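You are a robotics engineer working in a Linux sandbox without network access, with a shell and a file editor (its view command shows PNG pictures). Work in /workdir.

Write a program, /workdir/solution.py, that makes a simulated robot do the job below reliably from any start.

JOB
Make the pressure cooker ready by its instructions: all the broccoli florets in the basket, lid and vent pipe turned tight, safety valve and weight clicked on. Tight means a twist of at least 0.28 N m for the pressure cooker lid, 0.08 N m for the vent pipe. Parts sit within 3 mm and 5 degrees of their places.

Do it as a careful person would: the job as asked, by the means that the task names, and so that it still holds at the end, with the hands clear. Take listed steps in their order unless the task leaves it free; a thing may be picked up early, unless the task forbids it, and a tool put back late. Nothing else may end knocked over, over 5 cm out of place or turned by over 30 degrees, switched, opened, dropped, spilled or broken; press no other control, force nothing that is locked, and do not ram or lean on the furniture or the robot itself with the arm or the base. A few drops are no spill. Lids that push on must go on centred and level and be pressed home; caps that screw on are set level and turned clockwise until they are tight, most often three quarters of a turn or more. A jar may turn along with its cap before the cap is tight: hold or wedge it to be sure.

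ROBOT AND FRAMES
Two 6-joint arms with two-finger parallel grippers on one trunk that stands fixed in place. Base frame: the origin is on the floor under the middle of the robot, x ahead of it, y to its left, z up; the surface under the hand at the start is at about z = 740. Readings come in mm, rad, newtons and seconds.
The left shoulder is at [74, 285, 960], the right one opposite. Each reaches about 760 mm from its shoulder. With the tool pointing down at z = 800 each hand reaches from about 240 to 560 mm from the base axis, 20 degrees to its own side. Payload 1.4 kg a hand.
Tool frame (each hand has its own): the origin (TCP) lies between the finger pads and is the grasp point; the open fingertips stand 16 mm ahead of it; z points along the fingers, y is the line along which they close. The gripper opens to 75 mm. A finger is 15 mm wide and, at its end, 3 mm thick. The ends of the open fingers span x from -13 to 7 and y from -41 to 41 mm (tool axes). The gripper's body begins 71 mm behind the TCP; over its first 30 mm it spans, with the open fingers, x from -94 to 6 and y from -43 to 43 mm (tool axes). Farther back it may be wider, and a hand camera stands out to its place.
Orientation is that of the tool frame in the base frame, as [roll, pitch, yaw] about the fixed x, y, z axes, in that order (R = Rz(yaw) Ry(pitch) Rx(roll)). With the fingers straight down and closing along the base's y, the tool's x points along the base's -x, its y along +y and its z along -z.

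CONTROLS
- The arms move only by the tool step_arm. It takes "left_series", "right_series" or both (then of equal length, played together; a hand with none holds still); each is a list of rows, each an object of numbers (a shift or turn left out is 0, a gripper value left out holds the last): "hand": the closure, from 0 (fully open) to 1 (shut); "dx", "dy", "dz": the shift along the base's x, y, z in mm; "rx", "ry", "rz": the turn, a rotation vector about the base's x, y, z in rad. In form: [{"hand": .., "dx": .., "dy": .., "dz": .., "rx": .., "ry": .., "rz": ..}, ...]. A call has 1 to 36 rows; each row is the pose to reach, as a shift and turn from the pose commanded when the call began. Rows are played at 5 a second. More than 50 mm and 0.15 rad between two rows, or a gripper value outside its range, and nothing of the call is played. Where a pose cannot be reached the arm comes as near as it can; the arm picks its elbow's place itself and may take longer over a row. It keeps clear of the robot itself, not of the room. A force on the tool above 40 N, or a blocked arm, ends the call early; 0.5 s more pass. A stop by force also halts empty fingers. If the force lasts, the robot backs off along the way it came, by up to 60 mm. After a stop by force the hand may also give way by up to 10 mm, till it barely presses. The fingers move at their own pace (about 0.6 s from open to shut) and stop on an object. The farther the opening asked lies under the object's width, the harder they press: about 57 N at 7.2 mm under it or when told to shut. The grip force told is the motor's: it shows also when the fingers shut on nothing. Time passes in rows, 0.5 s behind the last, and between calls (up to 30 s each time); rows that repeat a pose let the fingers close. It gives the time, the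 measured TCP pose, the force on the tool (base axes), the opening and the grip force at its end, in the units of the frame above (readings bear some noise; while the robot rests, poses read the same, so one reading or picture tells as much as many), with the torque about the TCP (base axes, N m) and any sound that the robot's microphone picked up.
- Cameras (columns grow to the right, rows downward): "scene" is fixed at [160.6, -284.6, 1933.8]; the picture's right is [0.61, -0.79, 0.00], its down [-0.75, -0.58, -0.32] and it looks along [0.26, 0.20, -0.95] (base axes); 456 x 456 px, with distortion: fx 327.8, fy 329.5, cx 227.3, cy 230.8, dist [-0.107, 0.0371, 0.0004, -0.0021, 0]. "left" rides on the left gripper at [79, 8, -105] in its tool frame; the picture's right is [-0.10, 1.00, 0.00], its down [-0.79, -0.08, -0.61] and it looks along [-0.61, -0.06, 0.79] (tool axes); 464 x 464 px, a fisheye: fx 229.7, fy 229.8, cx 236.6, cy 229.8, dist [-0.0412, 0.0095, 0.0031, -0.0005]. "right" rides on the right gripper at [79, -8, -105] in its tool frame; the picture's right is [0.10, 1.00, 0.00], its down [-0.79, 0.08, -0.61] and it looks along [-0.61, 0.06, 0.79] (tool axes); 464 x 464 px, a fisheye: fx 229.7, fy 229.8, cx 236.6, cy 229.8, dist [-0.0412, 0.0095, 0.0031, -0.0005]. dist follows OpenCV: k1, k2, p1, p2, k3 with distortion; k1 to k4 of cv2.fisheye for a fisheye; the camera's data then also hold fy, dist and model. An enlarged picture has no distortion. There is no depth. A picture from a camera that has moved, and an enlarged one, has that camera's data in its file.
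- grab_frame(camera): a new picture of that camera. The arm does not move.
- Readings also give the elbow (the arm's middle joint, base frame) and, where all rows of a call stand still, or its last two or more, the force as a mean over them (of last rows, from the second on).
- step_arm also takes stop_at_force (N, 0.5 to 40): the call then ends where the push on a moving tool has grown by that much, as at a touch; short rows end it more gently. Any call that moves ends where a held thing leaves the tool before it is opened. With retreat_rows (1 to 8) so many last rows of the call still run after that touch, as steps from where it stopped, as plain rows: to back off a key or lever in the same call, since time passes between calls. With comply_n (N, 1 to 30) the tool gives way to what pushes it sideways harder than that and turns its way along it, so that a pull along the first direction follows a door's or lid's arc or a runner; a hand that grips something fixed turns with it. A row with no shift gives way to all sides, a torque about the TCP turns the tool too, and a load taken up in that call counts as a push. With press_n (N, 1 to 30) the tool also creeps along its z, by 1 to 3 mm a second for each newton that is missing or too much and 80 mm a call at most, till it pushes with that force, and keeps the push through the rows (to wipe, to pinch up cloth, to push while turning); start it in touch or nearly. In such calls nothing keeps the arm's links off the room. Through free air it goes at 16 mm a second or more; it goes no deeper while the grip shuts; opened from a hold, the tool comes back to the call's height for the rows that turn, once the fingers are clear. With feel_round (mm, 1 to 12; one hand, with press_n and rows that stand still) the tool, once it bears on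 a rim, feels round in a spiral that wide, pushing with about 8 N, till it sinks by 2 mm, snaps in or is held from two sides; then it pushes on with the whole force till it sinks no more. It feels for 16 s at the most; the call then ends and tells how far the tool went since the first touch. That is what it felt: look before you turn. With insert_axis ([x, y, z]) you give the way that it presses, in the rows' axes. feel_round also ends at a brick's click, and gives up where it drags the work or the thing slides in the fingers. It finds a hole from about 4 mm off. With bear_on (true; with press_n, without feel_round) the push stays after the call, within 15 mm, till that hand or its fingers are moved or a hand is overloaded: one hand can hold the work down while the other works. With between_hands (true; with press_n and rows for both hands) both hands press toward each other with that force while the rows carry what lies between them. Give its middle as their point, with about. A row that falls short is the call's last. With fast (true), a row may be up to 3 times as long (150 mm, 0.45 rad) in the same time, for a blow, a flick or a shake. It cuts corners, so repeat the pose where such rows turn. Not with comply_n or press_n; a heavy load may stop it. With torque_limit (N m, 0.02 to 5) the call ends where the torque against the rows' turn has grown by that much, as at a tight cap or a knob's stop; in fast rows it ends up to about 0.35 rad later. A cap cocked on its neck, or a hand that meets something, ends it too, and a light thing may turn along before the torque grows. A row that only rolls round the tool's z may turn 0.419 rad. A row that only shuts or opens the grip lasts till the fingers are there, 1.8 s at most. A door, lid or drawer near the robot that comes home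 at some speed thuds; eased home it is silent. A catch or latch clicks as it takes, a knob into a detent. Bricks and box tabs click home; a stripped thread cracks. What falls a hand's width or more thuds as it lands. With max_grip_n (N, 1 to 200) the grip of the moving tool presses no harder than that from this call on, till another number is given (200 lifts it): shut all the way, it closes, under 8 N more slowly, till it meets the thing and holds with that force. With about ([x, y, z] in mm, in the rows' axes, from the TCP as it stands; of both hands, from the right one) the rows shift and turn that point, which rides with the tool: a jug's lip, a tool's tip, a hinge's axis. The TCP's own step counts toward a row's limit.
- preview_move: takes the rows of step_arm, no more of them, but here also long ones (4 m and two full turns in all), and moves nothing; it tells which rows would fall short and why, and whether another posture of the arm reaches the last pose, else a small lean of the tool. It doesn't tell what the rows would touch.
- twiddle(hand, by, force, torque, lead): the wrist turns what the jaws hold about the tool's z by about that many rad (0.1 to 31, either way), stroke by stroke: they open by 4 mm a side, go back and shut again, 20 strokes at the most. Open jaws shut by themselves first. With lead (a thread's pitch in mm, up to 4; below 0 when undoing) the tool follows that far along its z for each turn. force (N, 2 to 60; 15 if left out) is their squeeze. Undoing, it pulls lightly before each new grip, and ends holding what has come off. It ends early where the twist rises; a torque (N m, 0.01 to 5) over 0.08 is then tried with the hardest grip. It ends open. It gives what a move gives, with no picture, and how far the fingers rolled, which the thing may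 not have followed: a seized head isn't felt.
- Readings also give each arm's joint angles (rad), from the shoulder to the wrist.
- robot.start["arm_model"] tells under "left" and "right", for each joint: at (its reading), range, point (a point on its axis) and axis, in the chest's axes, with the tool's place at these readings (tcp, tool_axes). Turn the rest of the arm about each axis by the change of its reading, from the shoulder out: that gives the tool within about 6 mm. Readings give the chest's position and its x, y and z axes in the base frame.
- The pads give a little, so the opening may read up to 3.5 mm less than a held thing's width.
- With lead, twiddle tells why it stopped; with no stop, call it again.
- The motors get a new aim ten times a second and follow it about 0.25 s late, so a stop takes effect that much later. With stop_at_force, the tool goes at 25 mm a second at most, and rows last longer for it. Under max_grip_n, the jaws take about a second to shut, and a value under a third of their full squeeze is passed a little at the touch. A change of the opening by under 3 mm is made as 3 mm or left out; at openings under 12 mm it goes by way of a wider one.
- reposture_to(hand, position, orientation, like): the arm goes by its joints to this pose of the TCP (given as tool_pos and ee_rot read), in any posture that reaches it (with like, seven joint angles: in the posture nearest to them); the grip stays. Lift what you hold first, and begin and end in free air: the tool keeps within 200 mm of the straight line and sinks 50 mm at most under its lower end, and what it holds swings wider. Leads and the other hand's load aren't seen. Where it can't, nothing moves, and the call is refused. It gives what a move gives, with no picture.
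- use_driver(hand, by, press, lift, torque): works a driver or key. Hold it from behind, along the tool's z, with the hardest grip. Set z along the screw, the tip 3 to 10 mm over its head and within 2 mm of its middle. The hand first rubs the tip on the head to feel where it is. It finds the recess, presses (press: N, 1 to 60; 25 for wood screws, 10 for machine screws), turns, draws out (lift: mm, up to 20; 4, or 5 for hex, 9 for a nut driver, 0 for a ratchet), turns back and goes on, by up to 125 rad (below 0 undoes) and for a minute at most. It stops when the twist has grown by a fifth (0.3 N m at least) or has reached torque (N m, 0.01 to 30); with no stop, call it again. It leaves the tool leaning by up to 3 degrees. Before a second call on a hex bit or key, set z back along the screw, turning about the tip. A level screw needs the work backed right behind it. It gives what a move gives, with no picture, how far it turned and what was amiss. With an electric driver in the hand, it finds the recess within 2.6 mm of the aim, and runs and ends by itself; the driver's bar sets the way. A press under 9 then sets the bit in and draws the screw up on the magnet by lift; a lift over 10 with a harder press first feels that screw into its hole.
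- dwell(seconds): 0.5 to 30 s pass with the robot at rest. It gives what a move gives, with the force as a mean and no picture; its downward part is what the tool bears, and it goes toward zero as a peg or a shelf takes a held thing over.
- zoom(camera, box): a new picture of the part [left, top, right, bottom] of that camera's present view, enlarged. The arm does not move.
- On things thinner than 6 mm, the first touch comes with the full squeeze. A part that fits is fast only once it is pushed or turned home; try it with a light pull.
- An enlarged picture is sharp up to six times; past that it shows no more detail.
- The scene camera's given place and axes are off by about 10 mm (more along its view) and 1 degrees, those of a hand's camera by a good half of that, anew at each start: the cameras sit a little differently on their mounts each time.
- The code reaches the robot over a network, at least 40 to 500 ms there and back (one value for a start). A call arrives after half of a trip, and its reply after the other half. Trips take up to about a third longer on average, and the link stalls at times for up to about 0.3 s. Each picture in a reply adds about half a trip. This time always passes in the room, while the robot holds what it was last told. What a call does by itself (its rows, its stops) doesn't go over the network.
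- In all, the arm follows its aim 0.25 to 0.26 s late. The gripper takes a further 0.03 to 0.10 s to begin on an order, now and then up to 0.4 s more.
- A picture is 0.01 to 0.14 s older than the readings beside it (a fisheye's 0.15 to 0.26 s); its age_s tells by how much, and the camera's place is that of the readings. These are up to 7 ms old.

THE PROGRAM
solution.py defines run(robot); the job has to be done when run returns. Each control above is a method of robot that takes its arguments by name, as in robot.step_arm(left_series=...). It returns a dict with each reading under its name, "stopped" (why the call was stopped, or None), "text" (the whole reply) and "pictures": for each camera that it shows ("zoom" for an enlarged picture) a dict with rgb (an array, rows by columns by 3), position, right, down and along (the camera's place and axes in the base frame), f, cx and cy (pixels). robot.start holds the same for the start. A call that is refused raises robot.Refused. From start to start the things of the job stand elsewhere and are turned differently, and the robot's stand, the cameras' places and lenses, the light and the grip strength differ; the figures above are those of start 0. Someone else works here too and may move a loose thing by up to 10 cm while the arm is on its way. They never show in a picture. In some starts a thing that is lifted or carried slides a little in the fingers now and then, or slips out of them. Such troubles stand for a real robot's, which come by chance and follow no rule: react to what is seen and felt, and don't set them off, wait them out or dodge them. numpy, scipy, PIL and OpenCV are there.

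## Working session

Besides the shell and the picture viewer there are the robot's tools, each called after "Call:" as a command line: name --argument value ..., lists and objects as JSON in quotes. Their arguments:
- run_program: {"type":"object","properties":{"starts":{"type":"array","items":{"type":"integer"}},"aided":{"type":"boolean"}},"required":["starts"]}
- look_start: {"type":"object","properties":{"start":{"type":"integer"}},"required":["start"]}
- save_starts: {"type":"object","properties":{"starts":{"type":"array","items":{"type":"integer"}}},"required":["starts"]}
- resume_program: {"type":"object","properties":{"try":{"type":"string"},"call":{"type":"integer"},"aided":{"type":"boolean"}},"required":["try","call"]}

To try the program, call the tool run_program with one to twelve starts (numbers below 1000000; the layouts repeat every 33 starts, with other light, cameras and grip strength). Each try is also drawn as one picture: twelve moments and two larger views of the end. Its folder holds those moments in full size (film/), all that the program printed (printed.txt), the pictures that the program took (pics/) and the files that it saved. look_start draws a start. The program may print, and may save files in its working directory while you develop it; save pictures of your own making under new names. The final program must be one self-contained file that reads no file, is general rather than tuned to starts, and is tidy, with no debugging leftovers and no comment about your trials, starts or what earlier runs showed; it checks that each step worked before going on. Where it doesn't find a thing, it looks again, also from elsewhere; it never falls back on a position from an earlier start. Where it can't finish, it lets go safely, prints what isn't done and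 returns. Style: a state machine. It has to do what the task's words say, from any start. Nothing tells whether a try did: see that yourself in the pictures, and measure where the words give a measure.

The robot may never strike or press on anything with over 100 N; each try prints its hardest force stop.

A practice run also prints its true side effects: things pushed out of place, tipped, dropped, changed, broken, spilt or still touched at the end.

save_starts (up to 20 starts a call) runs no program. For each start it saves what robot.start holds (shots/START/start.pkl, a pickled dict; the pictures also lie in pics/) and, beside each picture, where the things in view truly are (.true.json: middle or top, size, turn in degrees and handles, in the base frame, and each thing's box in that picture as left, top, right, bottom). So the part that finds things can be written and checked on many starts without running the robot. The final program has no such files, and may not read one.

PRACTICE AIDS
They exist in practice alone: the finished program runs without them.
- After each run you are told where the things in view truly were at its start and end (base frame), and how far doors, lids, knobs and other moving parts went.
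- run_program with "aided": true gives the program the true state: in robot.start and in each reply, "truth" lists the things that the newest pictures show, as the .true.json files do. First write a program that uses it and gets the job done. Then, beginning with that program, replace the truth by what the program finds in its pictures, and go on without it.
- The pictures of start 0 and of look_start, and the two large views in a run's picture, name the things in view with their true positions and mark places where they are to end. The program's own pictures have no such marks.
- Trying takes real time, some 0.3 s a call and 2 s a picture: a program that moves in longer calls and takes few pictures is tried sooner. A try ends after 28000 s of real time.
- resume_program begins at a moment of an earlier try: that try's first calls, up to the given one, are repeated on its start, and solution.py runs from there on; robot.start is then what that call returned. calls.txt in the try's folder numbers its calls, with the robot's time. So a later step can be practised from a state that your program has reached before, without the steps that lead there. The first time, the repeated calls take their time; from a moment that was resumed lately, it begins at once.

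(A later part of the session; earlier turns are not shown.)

```bash
cd /workdir && cat dev/src/80_job.py
```

```text
# ---------------------------------------------------------------- the job's states

TRIVET_SEAT, BASKET_SEAT, RING_SEAT, LID_SEAT = 5.0, 30.0, 110.0, 108.0
PIPE_SEAT, VALVE_SEAT, WEIGHT_SEAT = STUD - 9.5 * UP, SOCKET - 7 * UP, STUD + 6 * UP
STEPS = {"put_trivet": "trivet in the pot", "put_basket": "basket on the trivet", "put_florets": "florets in the basket",
         "put_ring": "sealing ring on the pot", "put_lid": "lid on the pot", "tighten_lid": "lid turned tight",
         "put_pipe": "vent pipe turned tight", "put_valve": "safety valve clicked on", "put_weight": "weight clicked on"}
SECOND_LOOKS = rad([0, 70, 70])
MOST_TROUBLES = 8


class Job(Bench):
    """Each state does a step, checks it and names the state that comes next."""

    def __init__(self, robot):
        super().__init__(robot)
        self.troubles, self.undone = collections.Counter(), list(STEPS)
        self.way, self.pot_placed, self.aboard, self.greens = None, False, {}, np.zeros((0, 2))

    def next_step(self, done=None):
        self.undone = [step for step in self.undone if step != done]
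        return self.undone[0] if self.undone else "finish"

    def look_around(self):
        self.survey((0, 8, -8)[sum(self.troubles.values()) % 3])
        return "draw_lid"

    def draw_lid(self):
        """Pull a far lid within reach while the pot is not yet under the arm."""
        arm, lid = self.left, self.lid
        for _ in range(6):
            farther = shifted(lid.frame, 15 * toward(arm.reach.bearing(lid.place)))
            if arm.reach.distance(lid.place) < 640 or taking_effort(arm, lid, farther, self.room(lid)) < np.inf:
                return "clear_way"
            self.pull_lid_nearer()
        raise Trouble("the lid does not come within reach")

    def loose(self):
        return [thing for thing in self.things[1:] if thing.frame is not None and not self.over_pot(thing)]

    def clear_way(self):
        """Set aside what stands in the pot's way, or could not be taken once the pot is in its place."""
        self.way, in_the_way = plan_way(self.pot, self.left.reach.foot, self.chart, self.loose())
        pot, lid = Pot(), Lid()
        pot.frame = pose([*self.way[-1], TABLE], turn(self.left.reach.bearing(self.way[-1]) * UP))
        lid.frame = raised(pot.frame, LID_SEAT)
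        cooker = np.vstack([pot.obstacles(), lid.obstacles()]) + [0, 0, 0, 14, 0]
        for thing in self.loose():
            room = self.room(thing, self.pot, *self.aboard)
            free, beside = (min(taking_effort(arm, thing, thing.frame, one) for arm in self.arms)
                            for one in (room, Room(self.chart, [room.posts, cooker])))
            if thing not in in_the_way and beside > free + 6:
                in_the_way.append(thing)
            if beside > free + 1: print("   shadow", thing.name, free, beside)
        print("   way", self.way[-1], self.left.reach.distance(self.way[-1]), [one.name for one in in_the_way])
        keep_off = np.vstack([[[*point, SOLID, 100, 0] for point in self.way], [*self.way[-1], SOLID, 145, 0], cooker])
        for thing in in_the_way:
            self.fetch(thing, keep_off=keep_off)
        return "slide_pot"

    def slide_pot(self):
        """Slide the pot along its way, by its brim or else by the knob of its tight lid."""
        arm, pot = self.left, self.pot
        handle = self.lid if self.lid in self.aboard else pot
        grips, drawbacks, _ = (np.array(part) for part in zip(*handle.grips()))
        grips = (spun(np.eye(4), ALL_ROUND)[:, None] @ grips).reshape(-1, 4, 4)
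        for attempt in range(7):
            self.pot_placed = flat_distance(pot.place, self.way[-1]) < 14 + 4 * attempt
            if self.pot_placed:
                return self.next_step()
            way = self.way[min(np.argmin(np.linalg.norm(self.way - pot.place[:2], axis=1)) + 1, len(self.way) - 1):]
            swing = 0.0 if self.aboard else wrap(2 * (arm.reach.bearing(way[-1]) - heading(pot.frame[:, 0]))) / 2
            frames = np.array([handle.frame] + [
                shifted(turned(handle.frame, turn(share * swing * UP)), [*(point - pot.place[:2]), 0])
                for point, share in zip(way, np.linspace(0, 1, len(way) + 1)[1:])])
            tools = frames[:, None] @ grips
            costs = effort(arm, tools, self.room(pot, *self.aboard), handle.opening)
            costs[0] = effort(arm, tools[0], self.room(pot, handle), handle.opening)
            reached = np.sum(np.cumsum(costs, 0) < np.inf, 0)
            pulling = np.mean(np.sum(unit(np.diff(frames[:, :2, 3], axis=0))[:, None]
                                     * unit(tools[1:, :, :2, 3] - frames[1:, None, :2, 3]), 2), 0)
            total = (costs[0] + np.mean(np.where(costs < np.inf, costs, 25), 0) + np.tile(drawbacks, len(ALL_ROUND))
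                     - 4 * pulling * (handle is pot) + np.where(reached > 1, 0, np.inf))
            best = total.argmin()
            if total[best] == np.inf:
                raise Trouble("the pot is out of reach")
            if self.grasp(arm, handle, tools[0, best]):
                self.drag_pot(frames[:reached[best]] @ inverse(frames[0]) @ arm.tool)
        raise Trouble("the pot does not come to its place")

    def drag_pot(self, tools):
        """Pull the pot along, make up for its lag, ease the strain and see where it has got to."""
        arm, pot = self.left, self.pot
        hold = inverse(arm.tool) @ pot.frame
        arm.follow(list(tools), 60.0)
        lag = (tools[-1] - arm.tool)[:3, 3] * [1, 1, 0]
        for share in (1, -0.7):
            arm.steer(shifted(arm.tool, share * lag), 40.0)
        frame = arm.tool @ hold
        self.let_go(arm, arm.held.release, 60)
        self.move_pot(frame)
        if self.lid in self.aboard:
            self.look_at_lid()
        else:
            self.move_pot(pot.find_turn([self.look_into_pot(15)], pot.frame))

    def stow(self, thing):
        """Note that a thing rides with the pot from now on."""
        self.aboard[thing] = inverse(self.pot.frame) @ thing.frame

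    def move_pot(self, frame):
        self.pot.frame = frame
        for thing, local in self.aboard.items():
            thing.frame = frame @ local

    def over_pot(self, thing):
        """Whether a thing is in or on the pot. What lies on the table may be under its brim."""
        return thing.frame is not None and (flat_distance(thing.place, self.pot.place)
                                            < (self.lid.radius if thing.place[2] > TABLE + 50 else 78))

    def handiest(self, tools, room, opening, turn_by=0.0):
        """Of those poses, one that suits the left arm and is turned by about that angle from its present one."""
        angles = np.array([gap(tool, self.left.tool)[1] for tool in tools])
        return tools[np.argmin(effort(self.left, tools, room, opening) + 3 * np.abs(angles - turn_by))]

    def look_down(self, place, turn_by=0.0):
        """A picture from straight over that place."""
        arm, room = self.left, self.room()
        tool = self.handiest(spun(pose(place), ALL_ROUND) @ grip([60, 0, 0], 85, 0), room, FULL_OPENING, turn_by)
        self.use(arm)
        arm.travel(arm.drawn_in(tool), room, FULL_OPENING)
        return arm.view()

    def look_into_pot(self, spread=8, turn_by=0.0):
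        """A picture from over the pot's middle, with the pot measured in it."""
        for _ in range(3):
            view = self.look_down(self.pot.middle, turn_by)
            frame = self.pot.measure(view, spread)
            if frame is not None:
                self.move_pot(frame)
                return view
            spread = 15
            self.search(self.left, self.pot)
            self.move_pot(self.pot.frame)
        raise Trouble("the pot cannot be made out")

    def find_in_pot(self, thing, height, spread):
        """Measure a round thing that should lie at that height in the pot, if need be from several sides."""
        for turn_by in SECOND_LOOKS:
            view = self.look_into_pot(turn_by=turn_by)
            thing.frame = shifted(thing.frame, (self.pot.place[2] + height - thing.place[2]) * UP)
            frame = thing.measure(view, 15 if turn_by else spread, seated=True)
            if frame is not None:
                thing.frame = frame
                return inverse(self.pot.frame) @ frame
        thing.frame = None
        raise Trouble("the %s is not in the pot" % thing.name)

    def sight_pot(self, mark):
        """Measure the pot past the thing in the left hand, by its own rim or by a thing that lies on it."""
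        view = self.left.view()
        self.check_hold(self.left, view)
        frame = mark.measure(view.past(self.left.held), 5, seated=True)
        if frame is None:
            raise Trouble("the pot is not where it was")
        self.move_pot(frame if mark is self.pot else shifted(self.pot.frame, (frame[:3, 3] - mark.place) * [1, 1, 0]))

    def bring_to_pot(self, thing, seats, drop):
        """Set a thing on one of those seats in the pot's frame, letting go that high over it."""
        arm, pot = self.left, self.pot
        self.fetch(thing, pot.frame @ raised(seats, max(drop, 0)))
        seat = raised(inverse(pot.frame) @ self.easiest(arm, pot.frame @ raised(seats, drop)), -drop)
        depth = max(pot.top - seat[2, 3], 10)
        arm.travel(arm.drawn_in(pot.frame @ raised(seat, depth + 14) @ inverse(arm.hold)), self.room())
        for _ in range(3):
            self.sight_pot(pot)
            goal = pot.frame @ raised(seat, depth + 8)
            miss = flat_distance(apply(inverse(goal), thing.place), (0, 0))
            arm.settle(goal @ inverse(arm.hold), 40.0)
            if miss < 1.2:
                break
        if depth > 20:
            arm.settle(pot.frame @ raised(seat, depth / 2) @ inverse(arm.hold), 40.0)
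        return self.leave_in_pot(thing, pot.frame @ raised(seat, drop) @ inverse(arm.hold))

    def leave_in_pot(self, thing, tool):
        arm = self.left
        arm.line(tool, 25.0, stop_at_force=14)
        if arm.opening < thing.width[0] or gap(arm.tool, tool)[0] > 8:
            raise Trouble("the %s did not get to its seat" % thing.name)
        tool = arm.tool
        self.let_go(arm, thing.release, self.under_brim(tool))
        return tool

    def under_brim(self, tool):
        """How far the tool has to rise to be clear of the pot."""
        return max(self.pot.place[2] + self.pot.top + 35 - tool[2, 3], 30)

    def put_in_pot(self, thing, height, drop, play):
        """Seat a round thing in the pot, and shift it until it is seen to be in the middle, within that play."""
        arm, pot = self.left, self.pot
        tool = None if self.over_pot(thing) else self.bring_to_pot(thing, spun(pose(height * UP), ALL_ROUND), drop)
        for _ in range(5):
            local = self.find_in_pot(thing, height, 15 if tool is None else 5)
            print("   seated", thing.name, local[:3, 3], np.degrees(tilt_of(local)))
            if norm(local[:2, 3]) < play and tilt_of(local) < rad(3) and abs(local[2, 3] - height) < 6:
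                return self.stow(thing)
            if tool is None:
                tools = (thing.stances(raised(thing.frame, max(drop, 0)))[:, None]
                         @ np.array([one for one, _, unfitness in thing.grips() if not unfitness])).reshape(-1, 4, 4)
                tool = tools[effort(arm, tools, self.room(thing), thing.release).argmin()]
            arm.travel(arm.drawn_in(raised(tool, self.under_brim(tool))), self.room(thing), thing.release)
            arm.settle(raised(tool, 1 if drop < 0 else -0.5), 50.0)
            arm.shut(thing.squeeze)
            shift = -pot.frame[:3, :2] @ local[:2, 3]
            arm.held, arm.hold, arm.lifted = thing, inverse(arm.tool) @ thing.frame, False
            tool = shifted(arm.tool, shift)
            arm.steer(raised(arm.tool, 4), 20.0)
            arm.settle(raised(tool, 4), 20.0, 0.4)
            tool = self.leave_in_pot(thing, raised(tool, -1 if drop < 0 else 0.5))
        raise Trouble("the %s does not sit in the middle of the pot" % thing.name)

    def put_trivet(self):
        self.put_in_pot(self.trivet, TRIVET_SEAT, -1.0, 1.9)
        return self.next_step("put_trivet")

    def put_basket(self):
        self.put_in_pot(self.basket, BASKET_SEAT, -1.0, 1.6)
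        return self.next_step("put_basket")

    def greens_in_basket(self):
        """The points of a 2 mm grid in the pot's frame at which the basket shows broccoli."""
        view = self.look_into_pot()
        grid = np.mgrid[-70:71:2, -70:71:2, BASKET_SEAT + 24:BASKET_SEAT + 25].T.reshape(-1, 3)
        grid = grid[np.hypot(grid[:, 0], grid[:, 1]) < 64]
        tint = tints(view.sample(view.sharp, view.project(apply(self.pot.frame, grid)))) - self.left.table_tint
        return grid[Floret.coloured(tint), :2]

    def put_florets(self):
        floret = next((one for one in self.florets if one not in self.aboard), None)
        if floret is None:
            self.put_in_pot(self.basket, BASKET_SEAT, -1.0, 1.9)
            return self.next_step("put_florets")
        if not self.over_pot(floret):
            slots = spun(np.eye(4), rad(np.arange(0, 360, 6))) @ pose([-28, 0, BASKET_SEAT + 3])
            crowding = np.array([np.sum(np.linalg.norm(self.greens - slot[:2, 3], axis=1) < 27) for slot in slots])
            self.bring_to_pot(floret, slots[crowding < crowding.min() + 10], 23.0)
            floret.frame = raised(floret.frame, -23)
        before, self.greens = self.greens, self.greens_in_basket()
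        print("   greens", len(self.greens) * 4)
        if 4 * (len(self.greens) - len(before)) < Floret.area[0]:
            floret.frame, floret.fitted = None, False
            raise Trouble("the floret is not in the basket")
        self.stow(floret)
        return "put_florets"

    def put_ring(self):
        self.put_in_pot(self.ring, RING_SEAT, 2.5, 2.4)
        return self.next_step("put_ring")

    def put_lid(self):
        if not self.over_pot(self.lid):
            self.lower_lid()
        before = self.pot.frame
        self.lid.level = before[2, 3] + LID_SEAT
        self.lid.frame = shifted(self.lid.frame, (self.lid.level - self.lid.place[2]) * UP)
        self.look_at_lid()
        local = inverse(before) @ self.lid.frame
        if norm(local[:2, 3]) < 6 and local[2, 3] < LID_SEAT + 4.5 and tilt_of(local) < rad(2.5):
            return self.next_step("put_lid")
        self.move_pot(before)
        self.fetch(self.lid, keep_off=self.pot.obstacles())
        self.undone.insert(0, "put_ring")
        raise Trouble("the lid lay askew")

    def lower_lid(self):
        arm, pot, lid = self.left, self.pot, self.lid
        seats = spun(pose(LID_SEAT * UP), ALL_ROUND)
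        self.fetch(lid, pot.frame @ seats)
        seat = inverse(pot.frame) @ self.easiest(arm, pot.frame @ seats)
        tool = pot.frame @ raised(seat, 35) @ inverse(arm.hold)
        aside = np.array([shifted(tool, side * tool[:3, 1]) for side in (-120, 120)])
        arm.travel(aside[np.argmin(effort(arm, aside, self.room(), lid.release))], self.room())
        self.sight_pot(self.ring)
        arm.travel(pot.frame @ raised(seat, 30) @ inverse(arm.hold), self.room())
        self.check_hold(arm)
        arm.settle(pot.frame @ raised(seat, 16) @ inverse(arm.hold), 30.0, 0.6)
        arm.line(pot.frame @ raised(seat, -2) @ inverse(arm.hold), 12.0, stop_at_force=14)
        height = apply(inverse(pot.frame), (arm.tool @ arm.hold)[:3, 3])[2]
        print("   lid down at", height, arm.force, arm.stopped)
        if arm.opening < lid.width[0] or height > LID_SEAT + 14:
            raise Trouble("the lid does not go down over the rim")
        self.let_go(arm, lid.release)

    def look_at_lid(self):
        """Measure the lid on the pot from above."""
        lid, pot = self.lid, self.pot
        for _ in range(3):
            view = self.look_down(lid.middle + 20 * UP)
            frame = lid.measure(view, 12)
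            if frame is not None:
                frame = lid.find_turn([view], frame)
                swing = heading(frame[:, 0]) - heading((pot.frame @ self.aboard[lid])[:, 0]) if lid in self.aboard else 0.0
                self.move_pot(shifted(turned(pot.frame, turn(swing * UP)), (frame[:3, 3] - pot.place) * [1, 1, 0]))
                lid.frame = frame
                print("   lid", lid.place - self.pot.place, np.degrees(tilt_of(lid.frame)), np.degrees(heading(lid.frame[:, 0])))
                return
            self.search(self.left, lid)
        raise Trouble("the lid cannot be made out")

    def wound_back(self, thing, opening):
        """The upright grip on a thing that leaves the wrist most room to turn it clockwise, and that room."""
        arm = self.left
        tools = spun(levelled(thing.frame), rad(np.arange(0, 360, 5))) @ thing.grip(0)
        free = effort(arm, tools, self.room(thing), opening) < np.inf
        room = np.array([np.argmin(np.r_[np.roll(free, -index - 1)[::-1], False]) for index in range(len(free))])
        if room.max() < 6:
            raise Trouble("there is no room to turn the " + thing.name)
        return tools[room.argmax()], rad(5) * (room.max() - 1)

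    def tighten(self, thing, torque, press, step, least_turn, most_turn):
        """Turn a thing clockwise, stroke by stroke, until it twice resists with that torque. True if it does.

        Resistance before the least turn counts only once it has been met with three separate grips.
        """
        arm, last, jams = self.left, thing.wound + most_turn, 0
        for _ in range(30):
            tool, room = self.wound_back(thing, thing.opening)
            if not self.grasp(arm, thing, tool):
                raise Trouble("the %s is not where it was" % thing.name)
            frame = thing.frame
            made = arm.twist(thing.place, room - rad(15), step, press_n=press, torque_limit=torque)
            print("   twisted", np.degrees(made), np.degrees(room), np.degrees(thing.wound + made))
            if "torque" in str(arm.stopped):
                firmer = 1.0 if thing.wound + made > least_turn else 1.3
                made += arm.twist(thing.place, rad(15), rad(1.5), press_n=press, torque_limit=firmer * torque)
                print("   again", np.degrees(made))
            jams = jams + 1 if "torque" in str(arm.stopped) else 0
            self.let_go(arm, thing.release, 30)
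            thing.frame, thing.wound = spun(frame, [-made])[0], thing.wound + made
            if jams >= (1 if thing.wound > least_turn else 3):
                return True
            if thing.wound > last:
                break
        return False

    def tighten_lid(self):
        if not any(self.tighten(self.lid, torque, 28, rad(4), rad(70), rad(240)) for torque in (0.45, 0.36)):
            raise Trouble("the lid does not get tight")
        self.look_at_lid()
        self.stow(self.lid)
        return self.next_step("tighten_lid")

    def sight_lid(self, *covers):
        frame = self.lid.measure(self.left.view().past(*covers), 8)
        if frame is None:
            raise Trouble("the lid is not where it was")
        self.lid.frame = frame

    def line_up(self, thing, mark, edges, mouth):
        """Hold a fitting over the mouth of its seat, by pictures that show both it and a mark on the lid.

        Mark and mouth are frames on the lid. Gives the fitting's frame at the mouth.
        """
        arm, lid = self.left, self.lid
        height = 1.6 * (thing.radius + 4)
        arm.travel(lid.frame @ raised(mouth, height) @ inverse(arm.hold), self.room())
        thing.frame = arm.tool @ arm.hold
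        self.sight_lid(thing)
        for attempt in range(6):
            view = arm.close_view(apply(lid.frame @ mouth, 0.8 * height * UP), 22 + thing.radius)
            self.check_hold(arm, view)
            found = fit(view.past(thing), edges, lid.frame @ mark, leeway(2.5, 0.4, 0.004, 0.15), 3)
            if found.score > 0.27 and found.seen > 0.3:
                swing = heading(apply(inverse(lid.frame), found.place)) - heading(mark[:3, 3])
                lid.frame = spun(lid.frame, [swing])[0]
                lid.frame = shifted(lid.frame, found.place - (lid.frame @ mark)[:3, 3])
            miss = inverse(lid.frame @ mouth) @ thing.frame
            print("   miss", miss[:3, 3], np.degrees(miss[:2, 2]), round(found.score, 2))
            if norm(miss[:2, 3]) < 0.7 + 0.15 * attempt and tilt_of(miss) < rad(1.5):
                break
            arm.steer(lid.frame @ raised(mouth, height) @ inverse(arm.hold), 20.0)
        return lid.frame @ mouth

    def put_on_lid(self, thing, mark, edges, mouth):
        """Fetch a fitting and slide it onto its seat, of which the mouth is a point on the lid."""
        arm, lid, depth = self.left, self.lid, thing.depth
        mouths = spun(pose(mouth), ALL_ROUND)
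        self.fetch(thing, lid.frame @ raised(mouths, -depth))
        clicks = arm.clicks
        mouth = raised(inverse(lid.frame) @ self.easiest(arm, lid.frame @ raised(mouths, -depth)), depth)
        for attempt in range(4):
            goal = self.line_up(thing, mark, edges, mouth)
            arm.settle(raised(goal, 3) @ inverse(arm.hold), 20.0, 0.6, 2)
            arm.lower(raised(goal, -depth) @ inverse(arm.hold))
            if attempt > 1:
                arm.play([arm.tool] * 3, press_n=8, feel_round=3)
            thing.frame = arm.tool @ arm.hold
            self.sight_lid(thing)
            self.check_hold(arm)
            local = apply(inverse(lid.frame @ mouth), thing.place)
            say(arm, "on lid %s" % local)
            if local[2] < -thing.least_depth and norm(local[:2]) < 3:
                thing.clicked = arm.clicks > clicks
                return self.let_go(arm, thing.release, 30)
            arm.line(raised(arm.tool, 15), 20.0)
        raise Trouble("the %s does not go onto its seat" % thing.name)

    def sits_on_lid(self, thing, seat, above):
        """Whether a look from close by shows the fitting upright on that point of the lid, or up to so much above."""
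        arm, lid = self.left, self.lid
        self.aboard.pop(thing, None)
        if not self.over_pot(thing):
            return False
        axes = levelled(thing.frame)[:3, :3]
        for turn_by in SECOND_LOOKS:
            thing.frame = pose(apply(lid.frame, seat), axes)
            tool = self.handiest(spun(thing.frame, ALL_ROUND) @ thing.grip(0), self.room(thing), thing.opening, turn_by)
            arm.travel(raised(tool, 36), self.room(), thing.opening)
            self.sight_lid()
            thing.frame = pose(apply(lid.frame, seat + above / 2 * UP), axes)
            view = arm.close_view(thing.middle, 30)
            found = max((fit(view, thing.seated_edges or thing.edges, frame, leeway(1.5, 1 + above / 2, 0.02, 0.2), 4, thing.pivot)
                         for frame in spun(thing.frame, thing.twists)), key=lambda one: one.score)
            local = apply(inverse(lid.frame), found.place) - seat
            print("   sits", thing.name, local, np.degrees(tilt_of(found.frame)), round(found.score, 2))
            if found.score > thing.least_score and norm(local[:2]) < 3 and -3.5 < local[2] < above + 2.5:
                thing.frame, thing.level, thing.fitted = found.frame, apply(lid.frame, seat)[2] + above / 2, True
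                self.stow(thing)
                return True
        if not thing.clicked and thing.wound < np.pi:
            thing.frame, thing.fitted = None, False
        return False

    def mount(self, thing, seat, above, mark, edges, mouth):
        """See to it that a fitting stands on its seat, or up to so much above it."""
        if not self.sits_on_lid(thing, seat, above) and not thing.clicked and thing.wound < np.pi:
            thing.wound = 0.0
            self.put_on_lid(thing, mark, edges, mouth)
            if not self.sits_on_lid(thing, seat, above):
                raise Trouble("the %s does not stand on its seat" % thing.name)

    def put_pipe(self):
        self.mount(self.pipe, PIPE_SEAT, 5, pose(STUD), stud_edges, STUD)
        if not self.tighten(self.pipe, 0.12, 5, rad(8), rad(950), rad(2000)):
            raise Trouble("the vent pipe does not get tight")
        self.look_at_lid()
        if not self.sits_on_lid(self.pipe, PIPE_SEAT, 0):
            raise Trouble("the vent pipe is not screwed down")
        return self.next_step("put_pipe")

    def click_on(self, thing, seat):
        """Press a fitting home with the shut fingertips, and listen for its click."""
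        arm = self.left
        tools = spun(levelled(thing.frame), ALL_ROUND) @ grip([1, 0, thing.top], FINGERTIP, 0)
        tool, clicks = self.handiest(tools, self.room(thing), 0.0), arm.clicks
        arm.travel(raised(tool, 14), self.room(), 0.0)
        arm.settle(raised(tool, 4), 20.0, 0.7)
        arm.line(tool, 10.0)
        for force in (20, 30, 30):
            arm.play([arm.tool] * 12, press_n=force)
            say(arm, "pressed")
            thing.clicked |= arm.clicks > clicks
            if thing.clicked:
                break
        arm.line(raised(tool, 15), 20.0)
        if not self.sits_on_lid(thing, seat, 0) or not thing.clicked:
            raise Trouble("the %s has not clicked on" % thing.name)

    def put_valve(self):
        self.mount(self.valve, VALVE_SEAT, 3, pose(SOCKET), socket_edges, SOCKET)
        self.click_on(self.valve, VALVE_SEAT)
        return self.next_step("put_valve")

    def put_weight(self):
        pipe = pose(PIPE_SEAT, levelled(inverse(self.lid.frame) @ self.pipe.frame)[:3, :3])
        self.mount(self.weight, WEIGHT_SEAT, 4, pipe, pipe_edges, PIPE_SEAT + self.pipe.top * UP)
        self.click_on(self.weight, WEIGHT_SEAT)
        return self.next_step("put_weight")

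    def recover(self):
        """Free the hands, see where the pot is now, and take up the work again."""
        for arm in self.arms:
            self.free_hand(arm)
        if self.chart is None:
            return "look_around"
        if "put_lid" not in self.undone:
            self.look_at_lid()
        elif not self.over_pot(self.lid):
            if not self.pot_placed:
                return "clear_way" if self.way is not None or self.troubles["put_trivet"] > 3 else "draw_lid"
            self.look_into_pot()
            if "put_ring" in self.undone and flat_distance(self.pot.place, self.way[-1]) > 25:
                return "clear_way"
        crowded = (self.wanted in self.loose() and self.wanted.small and self.wanted.fitted
                   and flat_distance(self.wanted.place, self.pot.place) < CROWDED)
        return "clear_way" if crowded else self.next_step()

    def finish(self):
        """Bring the hands clear and tell how far the job has got."""
        for arm in self.arms:
            with contextlib.suppress(Trouble):
                self.free_hand(arm)
            with contextlib.suppress(Trouble):
                self.park(arm)
        print("Not done: " + ", ".join(STEPS[step] for step in self.undone) if self.undone else "Done.")
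        return None


def carry_out(job, state):
    while state is not None:
        try:
            state = getattr(job, state)()
        except Trouble as trouble:
            print("Trouble: %s." % trouble)
            job.troubles[job.next_step()] += 1
            state = "recover" if job.troubles[job.next_step()] < MOST_TROUBLES else "finish"


def run(robot):
    carry_out(Job(robot), "look_around")
```

```bash
cd /workdir && cat dev/src/60_plan.py dev/src/70_bench.py
```

```text
# ---------------------------------------------------------------- planning grips, stopovers and the pot's way

HOVER, NEAR = 60.0, 24.0
OVERREACH = -7.0
STOPOVER = 7.0
CROWDED = 135.0
Move = collections.namedtuple("Move", "arm tool spot cost")


def effort(arm, tools, room, opening):
    """What speaks against each pose of the tool; infinite where it is out of reach or would hit something."""
    slack = np.min([arm.slack(tools), arm.slack(backed(tools, NEAR)) + 4, arm.slack(raised(tools, NEAR)) + 4], 0)
    cost, within = np.full(slack.shape, np.inf), slack > 4
    tools, balls = tools[within], hand_shape(opening)
    clearance = np.minimum(arm.clearance(room, tools, balls), arm.clearance(room, backed(tools, 40), balls))
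    exits = np.array([raised(tools, height) for height in range(45, 166, 30)])
    cramped = (clearance > 1) & (exits[..., 2, 3] < TABLE + 220) & (arm.slack(exits) < 0)
    leaving = np.full(cramped.shape, np.inf)
    leaving[cramped] = arm.clearance(room, arm.drawn_in(exits[cramped]), balls)
    clearance = np.minimum(clearance, leaving.min(0) - 14)
    strain = (np.maximum(24 - slack[within], 0) / 5 + np.maximum(14 - clearance, 0) / 2
              + 4 * np.arccos(np.clip(-tools[:, 2, 2], -1, 1)) + 0.6 * np.abs(arm.reach.posture(tools)[5]))
    cost[within] = np.where(clearance > 1, strain + 8 * arm.failures_at(tools), np.inf)
    return cost


def blindness(tools, room, depth):
    """What speaks against each pose where something stands between the camera and a point that far ahead."""
    shares = np.array([0.2, 0.3, 0.4, 0.5, 0.65, 0.8])
    balls = np.array([(79 * share, 0, depth - (105 + depth + NEAR) * share, 5, 0) for share in shares])
    clearance = room.clearance(carried(tools, balls), balls[:, 3:])
    return np.where(clearance < -5, np.inf, 9.0 * (clearance < 0))


def grip_effort(arm, thing, tools, room):
    """The effort of taking the thing with each pose of the tool. A small thing has to be in sight."""
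    costs = effort(arm, tools, room, thing.opening)
    if thing.small:
        costs[costs < np.inf] += blindness(tools[costs < np.inf], room, 8)
    return costs


def margins(points, chart, posts):
    """How far the points are from everything that stands on the table, and from its edges."""
    least = np.min([look_up(layer, points) for layer in (chart.inside, chart.card, chart.low)], 0)
    for x, y, _, outer, _ in posts:
        least = np.minimum(least, np.hypot(points[..., 0] - x, points[..., 1] - y) - outer)
    return least


def free_spots(thing, room, feet):
    """Frames in which the thing could be set down, on the table or on the board, and what speaks against each."""
    points = GRID[::3, ::3].reshape(-1, 2)
    board = look_up(room.chart.board, points)
    margin = margins(points, room.chart, room.posts) - thing.radius
    margin = np.minimum(margin, np.where(board > 0, board - thing.radius, 1.5 * (-board - min(thing.radius, 22))))
    distance = np.min([np.linalg.norm(points - foot[:2], axis=1) for foot in feet], 0)
    spots, taken = [], np.zeros(len(points), bool)
    for index in np.argsort(distance / 20 - np.minimum(margin, 45)):
        if margin[index] > 8 and distance[index] < 640 and not taken[index]:
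            taken |= np.linalg.norm(points - points[index], axis=1) < 40
            spots.append((pose([*points[index], room.chart.level(points[index])]), max(35 - margin[index], 0) / 6))
    return spots


def plan_move(thing, arms, room, goal=None, keep_off=None):
    """The first move of the easiest way to bring the thing to one of the goal's frames in the first arm's hand,
    or None if there is no way.

    With keep_off, posts that mark ground to be cleared, the thing is to be set down somewhere else.
    """
    grips, drawbacks, unfitness = (np.array(part) for part in zip(*thing.grips()))

    def rate(arm, frames, room):
        """For each frame and grip, the effort in the best stance and the tool's pose in it."""
        stances = [thing.stances(frame) for frame in frames]
        tools = np.concatenate(stances)[:, None] @ grips
        costs = np.split(grip_effort(arm, thing, tools, room), np.cumsum([len(some) for some in stances])[:-1])
        return np.array([cost.min(0) for cost in costs]), tools[costs[0].argmin(0), np.arange(len(grips))]

    finish = drawbacks + unfitness
    if goal is not None:
        finish += effort(arms[0], goal[:, None] @ grips, room, thing.release).min(0)
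    here = [rate(arm, [thing.frame], room) for arm in arms]
    total = here[0][0][0] + finish
    best = Move(arms[0], here[0][1][total.argmin()], None, total.min() if keep_off is None else np.inf)
    later = room if keep_off is None else Room(room.chart, [room.posts, keep_off])
    spots = free_spots(thing, later, [arm.reach.foot for arm in arms])
    if spots and best.cost > finish.min() + STOPOVER + 3:
        frames, levels, against = zip(*[(frame, spot[2, 3], cost) for spot, cost in spots for frame in thing.rests(spot)])
        there = [rate(arm, frames, later)[0] + np.array(against)[:, None] for arm in arms]
        onward = np.min(there[0] + finish, 1)
        for costs in there * 2 if keep_off is None else []:
            leaving = np.min(costs + onward[:, None], 0) + drawbacks + STOPOVER
            onward = np.minimum(onward, np.min(costs + leaving, 1))
        for arm, (cost, tools), costs in zip(arms, here, there):
            total = cost + drawbacks + costs + onward[:, None] + STOPOVER
            if total.min() < best.cost:
                spot, index = np.unravel_index(total.argmin(), total.shape)
                best = Move(arm, tools[index], (frames[spot], levels[spot]), total.min())
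    return best if best.cost < np.inf else None


def taking_effort(arm, thing, frame, room):
    grips = np.array([one for one, _, _ in thing.grips()])
    return grip_effort(arm, thing, thing.stances(frame)[:, None] @ grips, room).min()


def plan_pull(lid, arm, room):
    """For a lid that is too far off to be lifted: the effort, where to grip it, and the shift that brings it nearer."""
    bearing = arm.reach.bearing(lid.place)
    shifts = np.array([-length * toward(bearing + rad(angle)) for length in range(30, 161, 13) for angle in range(-40, 41, 10)])
    ways = lid.place + np.linspace(0, 1, 6)[:, None, None] * shifts
    spare = np.minimum(margins(ways, room.chart, room.posts), look_up(room.chart.board, ways)) - lid.radius
    spare = np.min(spare + np.maximum(12 - spare[0], 0), 0)
    taking = [min(taking_effort(arm, Lid(), shifted(lid.frame, shift + 15 * toward(bearing)), room), 60 + shift @ toward(bearing) / 8)
              for shift in shifts]
    grips, drawbacks, _ = (np.array(part) for part in zip(*lid.grips()))
    tools, balls = lid.plumb @ grips, hand_shape(lid.opening)
    slack = arm.slack(tools)
    slack[slack > -40] = arm.slack_as_read(tools[slack > -40])
    drawbacks += np.where(slack < OVERREACH, np.inf, np.maximum(20 - slack, 0) / 2 + 6 * np.abs(arm.reach.posture(tools)[4]))
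    drawbacks += 3 * arm.failures_at(tools)
    chosen = np.argsort(drawbacks + np.maximum(15 - arm.clearance(room, tools, balls), 0) / 3)[:30]
    pulls = np.tile(tools[chosen], (3, len(shifts), 1, 1, 1))
    pulls[..., :3, 3] += np.array([0, 0.5, 1])[:, None, None, None] * shifts[:, None]
    clearance = arm.clearance(room, pulls, balls).min(0)
    cost = ((taking + np.linalg.norm(shifts, axis=1) / 40 + np.maximum(25 - spare, 0) / 4)[:, None]
            + np.maximum(15 - clearance, 0) / 3 + drawbacks[chosen])
    cost[(spare[:, None] < 5) | (clearance < -1)] = np.inf
    shift, index = np.unravel_index(cost.argmin(), cost.shape)
    print("   pull", type(lid).__name__, cost.min(), slack[chosen][index], clearance[shift, index], shifts[shift], np.degrees(arm.reach.posture(tools[chosen[index]])[3:]), grips[chosen[index]][:3, 3])
    return cost.min(), tools[chosen[index]], shifts[shift]


def plan_way(pot, foot, chart, loose):
    """Points along which to slide the pot to where the arm works best, and the loose things that are in the way."""
    ground = np.min([chart.inside + 16, chart.board, chart.low, chart.card - 45], 0) - 80
    points = GRID[::2, ::2].reshape(-1, 2)
    distance = np.linalg.norm(points - foot[:2], axis=1)
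    ends = points[(look_up(ground, points) > 8) & (distance > 290) & (distance < 410)]
    if not len(ends):
        raise Trouble("there is no room for the pot within reach")
    shares = np.linspace(0, 1, 21)[:, None]
    across = unit(ends - pot.place[:2])[:, ::-1] * [1, -1]
    bows = np.arange(-120, 121, 15)
    ways = (pot.place[:2] + shares * (ends - pot.place[:2])[:, None, None]
            + bows[:, None, None] * np.sin(np.pi * shares) * across[:, None, None])
    room = look_up(ground, ways)
    room = np.min(room + np.maximum(22 - room[..., :1], 0) * np.maximum(1 - 4 * shares[:, 0], 0), 2)
    distance = np.linalg.norm(ends - foot[:2], axis=1)[:, None]
    cost = (np.maximum(22 - room, 0) ** 2 / 25 + np.abs(bows) / 60 + np.linalg.norm(ends - pot.place[:2], axis=1)[:, None] / 80
            + np.maximum(np.abs(distance - 335) - 20, 0) ** 2 / 110)
    gaps = []
    for thing in loose:
        apart = np.linalg.norm(ways - thing.middle[:2], axis=3)
        passing = np.min(apart - np.minimum(80 + thing.radius + 14, apart[..., :1] - 2 + 40 * shares[:, 0]), 2)
        gaps.append(np.minimum(passing, apart[..., -1] - (CROWDED + thing.radius if thing.small else 0)))
        shifting = 40 if flat_distance(thing.place, pot.place) < CROWDED else 12 if thing.radius > 90 else 6
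        cost += np.where(gaps[-1] < 0, shifting, np.maximum(15 - gaps[-1], 0) / 8)
    best = np.unravel_index(cost.argmin(), cost.shape)
    return ways[best], [thing for thing, spare in zip(loose, gaps) if spare[best] < 0]


# ---------------------------------------------------------------- finding, taking and setting down

# Azimuth (degrees), radius, height, pitch and roll (degrees) of the postures from which the table is searched.
LOOKOUTS = {"left": [(-35, 300, 250, 8, 0), (-20, 330, 220, 3, 60), (-12, 320, 240, 28, 0), (22, 310, 240, 20, 0),
                     (18, 330, 220, 3, -65)],
            "right": [(40, 300, 250, 8, 0), (15, 330, 220, 3, -60), (18, 320, 240, 28, 0), (-4, 300, 240, 12, 0),
                      (5, 330, 220, 3, 60)]}


class Bench:
    """The two arms and what they know of the table."""

    def __init__(self, robot):
        readings = dict(robot.start)
        self.left, self.right = self.arms = [Arm(robot, side, readings) for side in ("left", "right")]
        self.calibration, self.chart, self.wanted = Calibration(self.arms), None, None
        self.pot, self.lid, self.basket, self.trivet, self.ring = self.big = [Pot(), Lid(), Basket(), Trivet(), Ring()]
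        self.pipe, self.valve, self.weight, self.florets = Pipe(), Valve(), Weight(), [Floret() for _ in range(3)]
        self.things = self.big + [self.pipe, self.valve, self.weight] + self.florets
        self.ring.level = TABLE + 15

    def room(self, *without):
        if self.chart is None:
            return Room(None, [[(520, 50, SOLID, 400, TABLE + 120)]])
        held = [arm.held for arm in self.arms]
        return Room(self.chart, [thing.obstacles() for thing in self.things
                                 if thing.frame is not None and thing not in without and thing not in held])

    def park(self, arm):
        """Draw the arm up and swing it out to its own side, as far as the wall allows."""
        azimuths = [45] if arm is self.left else [-5] if self.chart is None else [-45, -35, -25, -15, -5]
        tools = np.array([arm.reach.tool([rad(azimuth), 250, 220, 0.1, 0, 0]) for azimuth in azimuths])
        tool = tools[np.argmax(np.minimum(arm.clearance(self.room(), tools, hand_shape(FULL_OPENING)), 50))]
        if gap(arm.tool, tool)[0] > 30:
            arm.travel(tool, self.room())

    def use(self, arm):
        self.park(self.right if arm is self.left else self.left)

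    def look_about(self, arm, swing=0.0):
        """Go from lookout to lookout and give a picture at each."""
        self.use(arm)
        for azimuth, radius, height, pitch, roll in LOOKOUTS[arm.side]:
            posture = [rad(azimuth + swing), radius, height, rad(pitch), 0, rad(roll)]
            arm.travel(arm.reach.tool(posture), self.room(), FULL_OPENING)
            yield arm.view()

    def survey(self, swing):
        """Calibrate both hands, chart the table and find the things on it."""
        views = []
        for arm in self.arms:
            own, fingers = zip(*[(view, arm.finger_view()) for view in self.look_about(arm, swing)])
            if not arm.calibrate_camera(fingers):
                raise Trouble("the %s camera does not make out its fingers" % arm.side)
            for view in own:
                view.aim()
            arm.table_tint = table_tint(own)
            views += own
        self.calibration = Calibration(self.arms)
        for thing in self.big:
            sightings = round_sightings(thing, views)
            if not sightings:
                raise Trouble("the %s is not to be seen" % thing.name)
            for _, _, view, found in sightings:
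                self.calibration.add(view, found.frame, thing, thing.level)
        self.calibration.solve(4)
        for view in views:
            view.aim()
        for thing in self.big:
            thing.frame = thing.find_turn(views, pose([*self.calibration.marks[thing.mark], thing.level]))
            thing.fitted = True
        self.chart = Chart(views, self.big[:4], self.ring.place)
        for thing in self.things[len(self.big):]:
            self.pick_out(thing, views)

    def pick_out(self, thing, views):
        """Find roughly where a thing stands on the table. True if these pictures show it."""
        if thing.small:
            covers = [self.pot, self.lid, self.basket] + [self.ring] * (thing is self.weight)
            claimed = [other.place for other in self.things
                       if other is not thing and other.name == thing.name and other.frame is not None]
            places = [place for place in small_sightings(thing, views, covers, self.chart)
                      if all(flat_distance(place, other) > 30 for other in claimed)]
            levels = [self.chart.level(place) for place in places]
            if not places and self.lid.frame is not None:
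                levels = [self.lid.place[2] + 25]
                places = [place for view in views for place, _ in blobs(view, thing, levels[0] + thing.pivot)
                          if 28 < flat_distance(place, self.lid.place) < 85 and norm(place - view.eye) < 350]
            if not places:
                return False
            thing.level = levels[0]
            frame = pose([*places[0][:2], thing.level])
        else:
            others = [other for other in self.big[1:] if other.name != thing.name and other.frame is not None
                      and flat_distance(other.place, self.pot.place) > self.pot.radius]
            sightings = round_sightings(thing, views, others)
            if not sightings:
                return False
            _, _, view, found = max(sightings, key=lambda one: one[1])
            frame = thing.find_turn([view], found.frame)
        thing.frame, thing.mark, thing.fitted = frame, object(), not thing.small
        return True

    def search(self, arm, thing):
        """Look for a thing that is not where it was: from here, from higher up, then from all the lookouts."""
        if self.pick_out(thing, [arm.view()]):
            return
        arm.travel(arm.drawn_in(raised(arm.tool, max(TABLE + 230 - arm.tool[2, 3], 0))), self.room(), FULL_OPENING)
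        if self.pick_out(thing, [arm.view()]):
            return
        for swing in (0, 8):
            for other in sorted(self.arms, key=lambda one: one is not arm):
                if self.pick_out(thing, list(self.look_about(other, swing))):
                    return
        raise Trouble("the %s is nowhere to be seen" % thing.name)

    def sight(self, arm, thing, spread):
        """Measure a thing at rest that is thought to be within that spread of its frame. True if it is there."""
        view = arm.close_view(thing.middle, thing.top / 2 + 12 + 1.5 * spread) if thing.small else arm.view()
        frame = thing.measure(view, spread)
        if frame is None:
            return False
        if flat_distance(frame[:3, 3], thing.place) > 20:
            thing.mark = object()
        if thing.bands and tilt_of(frame) < rad(4) and abs(frame[2, 3] - thing.level) < 10:
            local = inverse(view.camera) @ frame
            self.calibration.add(view, frame, thing, thing.level)
            self.calibration.solve(1)
            view.aim()
            frame = view.camera @ local
        thing.frame, thing.fitted = frame, True
        return True

    def inspect(self, thing):
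        """Get a close look at a thing of which only the place is known."""
        for _ in range(4):
            if thing.frame is None:
                self.search(self.left, thing)
            if thing.fitted:
                return
            tools = pose(thing.middle) @ np.array([grip(np.zeros(3), depth, lean, yaw) for depth in (80, 125)
                                                   for lean in (0, 20, 40) for yaw in range(0, 360, 20)])
            blind = np.concatenate([np.minimum(blindness(some, self.room(thing), depth), 25) + depth / 30
                                    for some, depth in zip(np.split(tools, 2), (80, 125))])
            costs = np.array([effort(arm, tools, self.room(), FULL_OPENING) + blind for arm in self.arms])
            side, index = np.unravel_index(costs.argmin(), costs.shape)
            if costs.min() == np.inf:
                raise Trouble("the %s is out of reach" % thing.name)
            arm = self.arms[side]
            self.use(arm)
            arm.travel(tools[index], self.room(), FULL_OPENING)
            if not self.sight(arm, thing, 22):
                arm.failures.append(tools[index])
                self.search(arm, thing)
        if not thing.fitted:
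            raise Trouble("the %s cannot be made out" % thing.name)

    def grasp(self, arm, thing, tool):
        """Steer the fingers to that pose on the thing and shut them. False if it turned out to be elsewhere."""
        def leeways(tool):
            clearance = arm.clearance(self.room(thing), tool[None], hand_shape(thing.opening))
            return np.minimum([arm.slack_as_read([tool])[0], clearance[0]], 3)

        self.use(arm)
        planned = leeways(tool)
        arm.travel(arm.drawn_in(backed(tool, HOVER)), self.room(), thing.opening)
        for look, spread in enumerate((15, 6, 6, 6)):
            before = thing.frame
            if not self.sight(arm, thing, spread):
                arm.failures.append(tool)
                arm.line(arm.drawn_in(raised(arm.tool, 50)))
                self.search(arm, thing)
                return False
            moved = thing.motion_since(before) @ tool
            length, angle = gap(moved, tool)
            if length > 18 or angle > rad(15) or np.any(leeways(moved) < planned - 5):
                arm.failures += [tool] * int(length < 5)
                arm.line(arm.drawn_in(raised(arm.tool, NEAR)))
                return False
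            tool, back = moved, NEAR * (look == 0 or look < 3 and length > 7)
            lift = thing.small * max(thing.bottom + 2.2 - apply(tool, fingertips(thing.opening))[:, 2].min(), 0)
            arm.settle(backed(raised(tool, lift), back), thing.speed)
            if not back:
                break
        there = gap(arm.tool, raised(tool, lift))[0] < 7
        if there:
            arm.shut(thing.squeeze)
            thing.mark = object()
        if not there or not thing.width[0] < arm.opening < thing.width[1]:
            arm.failures.append(tool)
            self.let_go(arm, thing.opening)
            raise Trouble("the fingers missed the " + thing.name)
        arm.held, arm.hold, arm.lifted = thing, inverse(raised(tool, lift)) @ thing.frame, False
        return True

    def take(self, arm, thing, tool):
        if not self.grasp(arm, thing, tool):
            return False
        arm.lifted = True
        arm.steer(arm.drawn_in(raised(arm.tool, 30)), 50.0)
        self.check_hold(arm)
        return True

    def check_hold(self, arm, view=None):
        """See that the thing is still in the hand, and how it sits there."""
        thing = arm.held
        thing.frame = arm.tool @ arm.hold
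        if arm.opening < thing.width[0]:
            raise Trouble("the %s slipped out of the fingers" % thing.name)
        if thing.edges:
            view = view or (arm.close_view(thing.middle, thing.top / 2 + 16) if thing.small else arm.view())
            pinch, across = apply(arm.tool, 8 * UP), arm.tool[:3, 1]
            fits = [fit(view, thing.edges, turned(thing.frame, turn(share * thing.swinging * across), pinch),
                        leeway_in_hand(arm.tool, 3, thing.swinging), 6, thing.pivot) for share in (0, -1.3, 1.3, -3.3, 3.3)]
            found = max(fits, key=lambda one: one.score - 0.2 * gap(one.frame, thing.frame)[1])
            if found.score > thing.least_score:
                thing.frame, arm.hold = found.frame, inverse(arm.tool) @ found.frame

    def easiest(self, arm, frames):
        """Of the frames that the held thing might get, the one that suits the arm best."""
        cost = effort(arm, frames @ inverse(arm.hold), self.room(), arm.held.release)
        return frames[np.argmin(np.where(cost < np.inf, cost, 1000 - arm.slack(frames @ inverse(arm.hold))))]

    def let_go(self, arm, opening, rise=45.0):
        if arm.held:
            arm.held.frame, arm.held = arm.tool @ arm.hold, None
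        arm.set_opening(opening, max_grip_n=200)
        arm.line(arm.drawn_in(raised(arm.tool, rise)), 60.0)

    def set_down(self, arm, frame, level):
        thing = arm.held
        frame = self.easiest(arm, spun(frame, thing.symmetry))
        arm.travel(arm.drawn_in(raised(frame, 25) @ inverse(arm.hold)), self.room())
        self.check_hold(arm)
        arm.settle(raised(frame, 10) @ inverse(arm.hold), 50.0)
        arm.steer(raised(frame, -1) @ inverse(arm.hold), 20.0)
        self.let_go(arm, thing.release)
        thing.frame, thing.level = frame, level

    def put_aside(self, arm):
        """Set down what the hand holds, on a free spot near by."""
        thing, room = arm.held, self.room()
        thing.frame = arm.tool @ arm.hold
        choices = [(effort(arm, spun(frame, thing.symmetry) @ inverse(arm.hold), room, thing.release).min() + against
                    + flat_distance(spot[:3, 3], thing.place) / 50, frame, spot[2, 3])
                   for spot, against in free_spots(thing, room, [arm.reach.foot]) for frame in thing.rests(spot)]
        cost, frame, level = min(choices, key=lambda choice: choice[0], default=(np.inf, None, None))
        if cost == np.inf:
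            raise Trouble("there is nowhere to set the %s down" % thing.name)
        self.set_down(arm, frame, level)

    def free_hand(self, arm):
        """After trouble: set down what is still held, or note where it was lost, and back off."""
        thing = arm.held
        if thing is not None and arm.lifted:
            arm.shut(thing.squeeze)
            if arm.opening > thing.width[0]:
                arm.line(arm.drawn_in(raised(arm.tool, 25)), 40.0)
                return self.put_aside(arm)
            frame, arm.held = arm.tool @ arm.hold, None
            thing.level = self.chart.level(frame[:3, 3])
            thing.frame, thing.fitted = shifted(levelled(frame), (thing.level - frame[2, 3]) * UP), False
        if arm.held or arm.clearance(self.room(), arm.tool[None], arm.shape())[0] < 20:
            self.let_go(arm, min(arm.opening + 12, FULL_OPENING))

    def look_at_far_lid(self):
        """See from nearer by where the lid lies and how it is turned."""
        arm, lid = self.left, self.lid
        self.use(arm)
        for _ in range(3):
            arm.travel(arm.reach.tool([arm.reach.bearing(lid.place), 440, 200, rad(12), 0, 0]), self.room(), FULL_OPENING)
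            view = arm.close_view(lid.middle, 135)
            frame = lid.measure(view, 20)
            if frame is not None:
                lid.frame = raised(lid.find_turn([view], frame), lid.level - frame[2, 3])
                print("   far lid", lid.place, np.degrees(heading(lid.frame[:, 0])))
                return
            self.search(arm, lid)
        raise Trouble("the lid cannot be made out")

    def pull_lid_nearer(self):
        arm = self.left
        self.look_at_far_lid()
        pulls = []
        for lid in (FarLid(), FarthestLid()):
            lid.frame = self.lid.frame
            pulls.append((*plan_pull(lid, arm, self.room(self.lid)), lid))
        cost, tool, shift, lid = min(pulls, key=lambda pull: pull[0])
        if cost == np.inf:
            raise Trouble("the lid is out of reach")
        try:
            if self.grasp(arm, lid, tool):
                arm.line(shifted(arm.tool, shift), 16.0)
                lid.frame, arm.held = arm.tool @ arm.hold, None
                arm.set_opening(lid.release, max_grip_n=200)
                arm.steer(backed(arm.tool, NEAR), 40.0)
                arm.steer(arm.drawn_in(raised(arm.tool, 70)), 60.0)
                if not self.sight(arm, lid, 20):
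                    self.search(arm, lid)
        finally:
            self.lid.frame, self.lid.mark = lid.frame, object()

    def fetch(self, thing, goal=None, keep_off=None):
        """Get a thing into the left hand with a grip that suits the goal, or else just off the ground to keep off."""
        self.wanted = thing
        for _ in range(10):
            self.inspect(thing)
            move = plan_move(thing, self.arms, self.room(thing), goal, keep_off)
            if move is None and thing is self.lid:
                self.pull_lid_nearer()
            elif move is None:
                raise Trouble("there is no way to take the " + thing.name)
            elif self.take(move.arm, thing, move.tool):
                if move.spot:
                    self.set_down(move.arm, *move.spot)
                if not move.spot or keep_off is not None:
                    return
        raise Trouble("the %s could not be got hold of" % thing.name)
```

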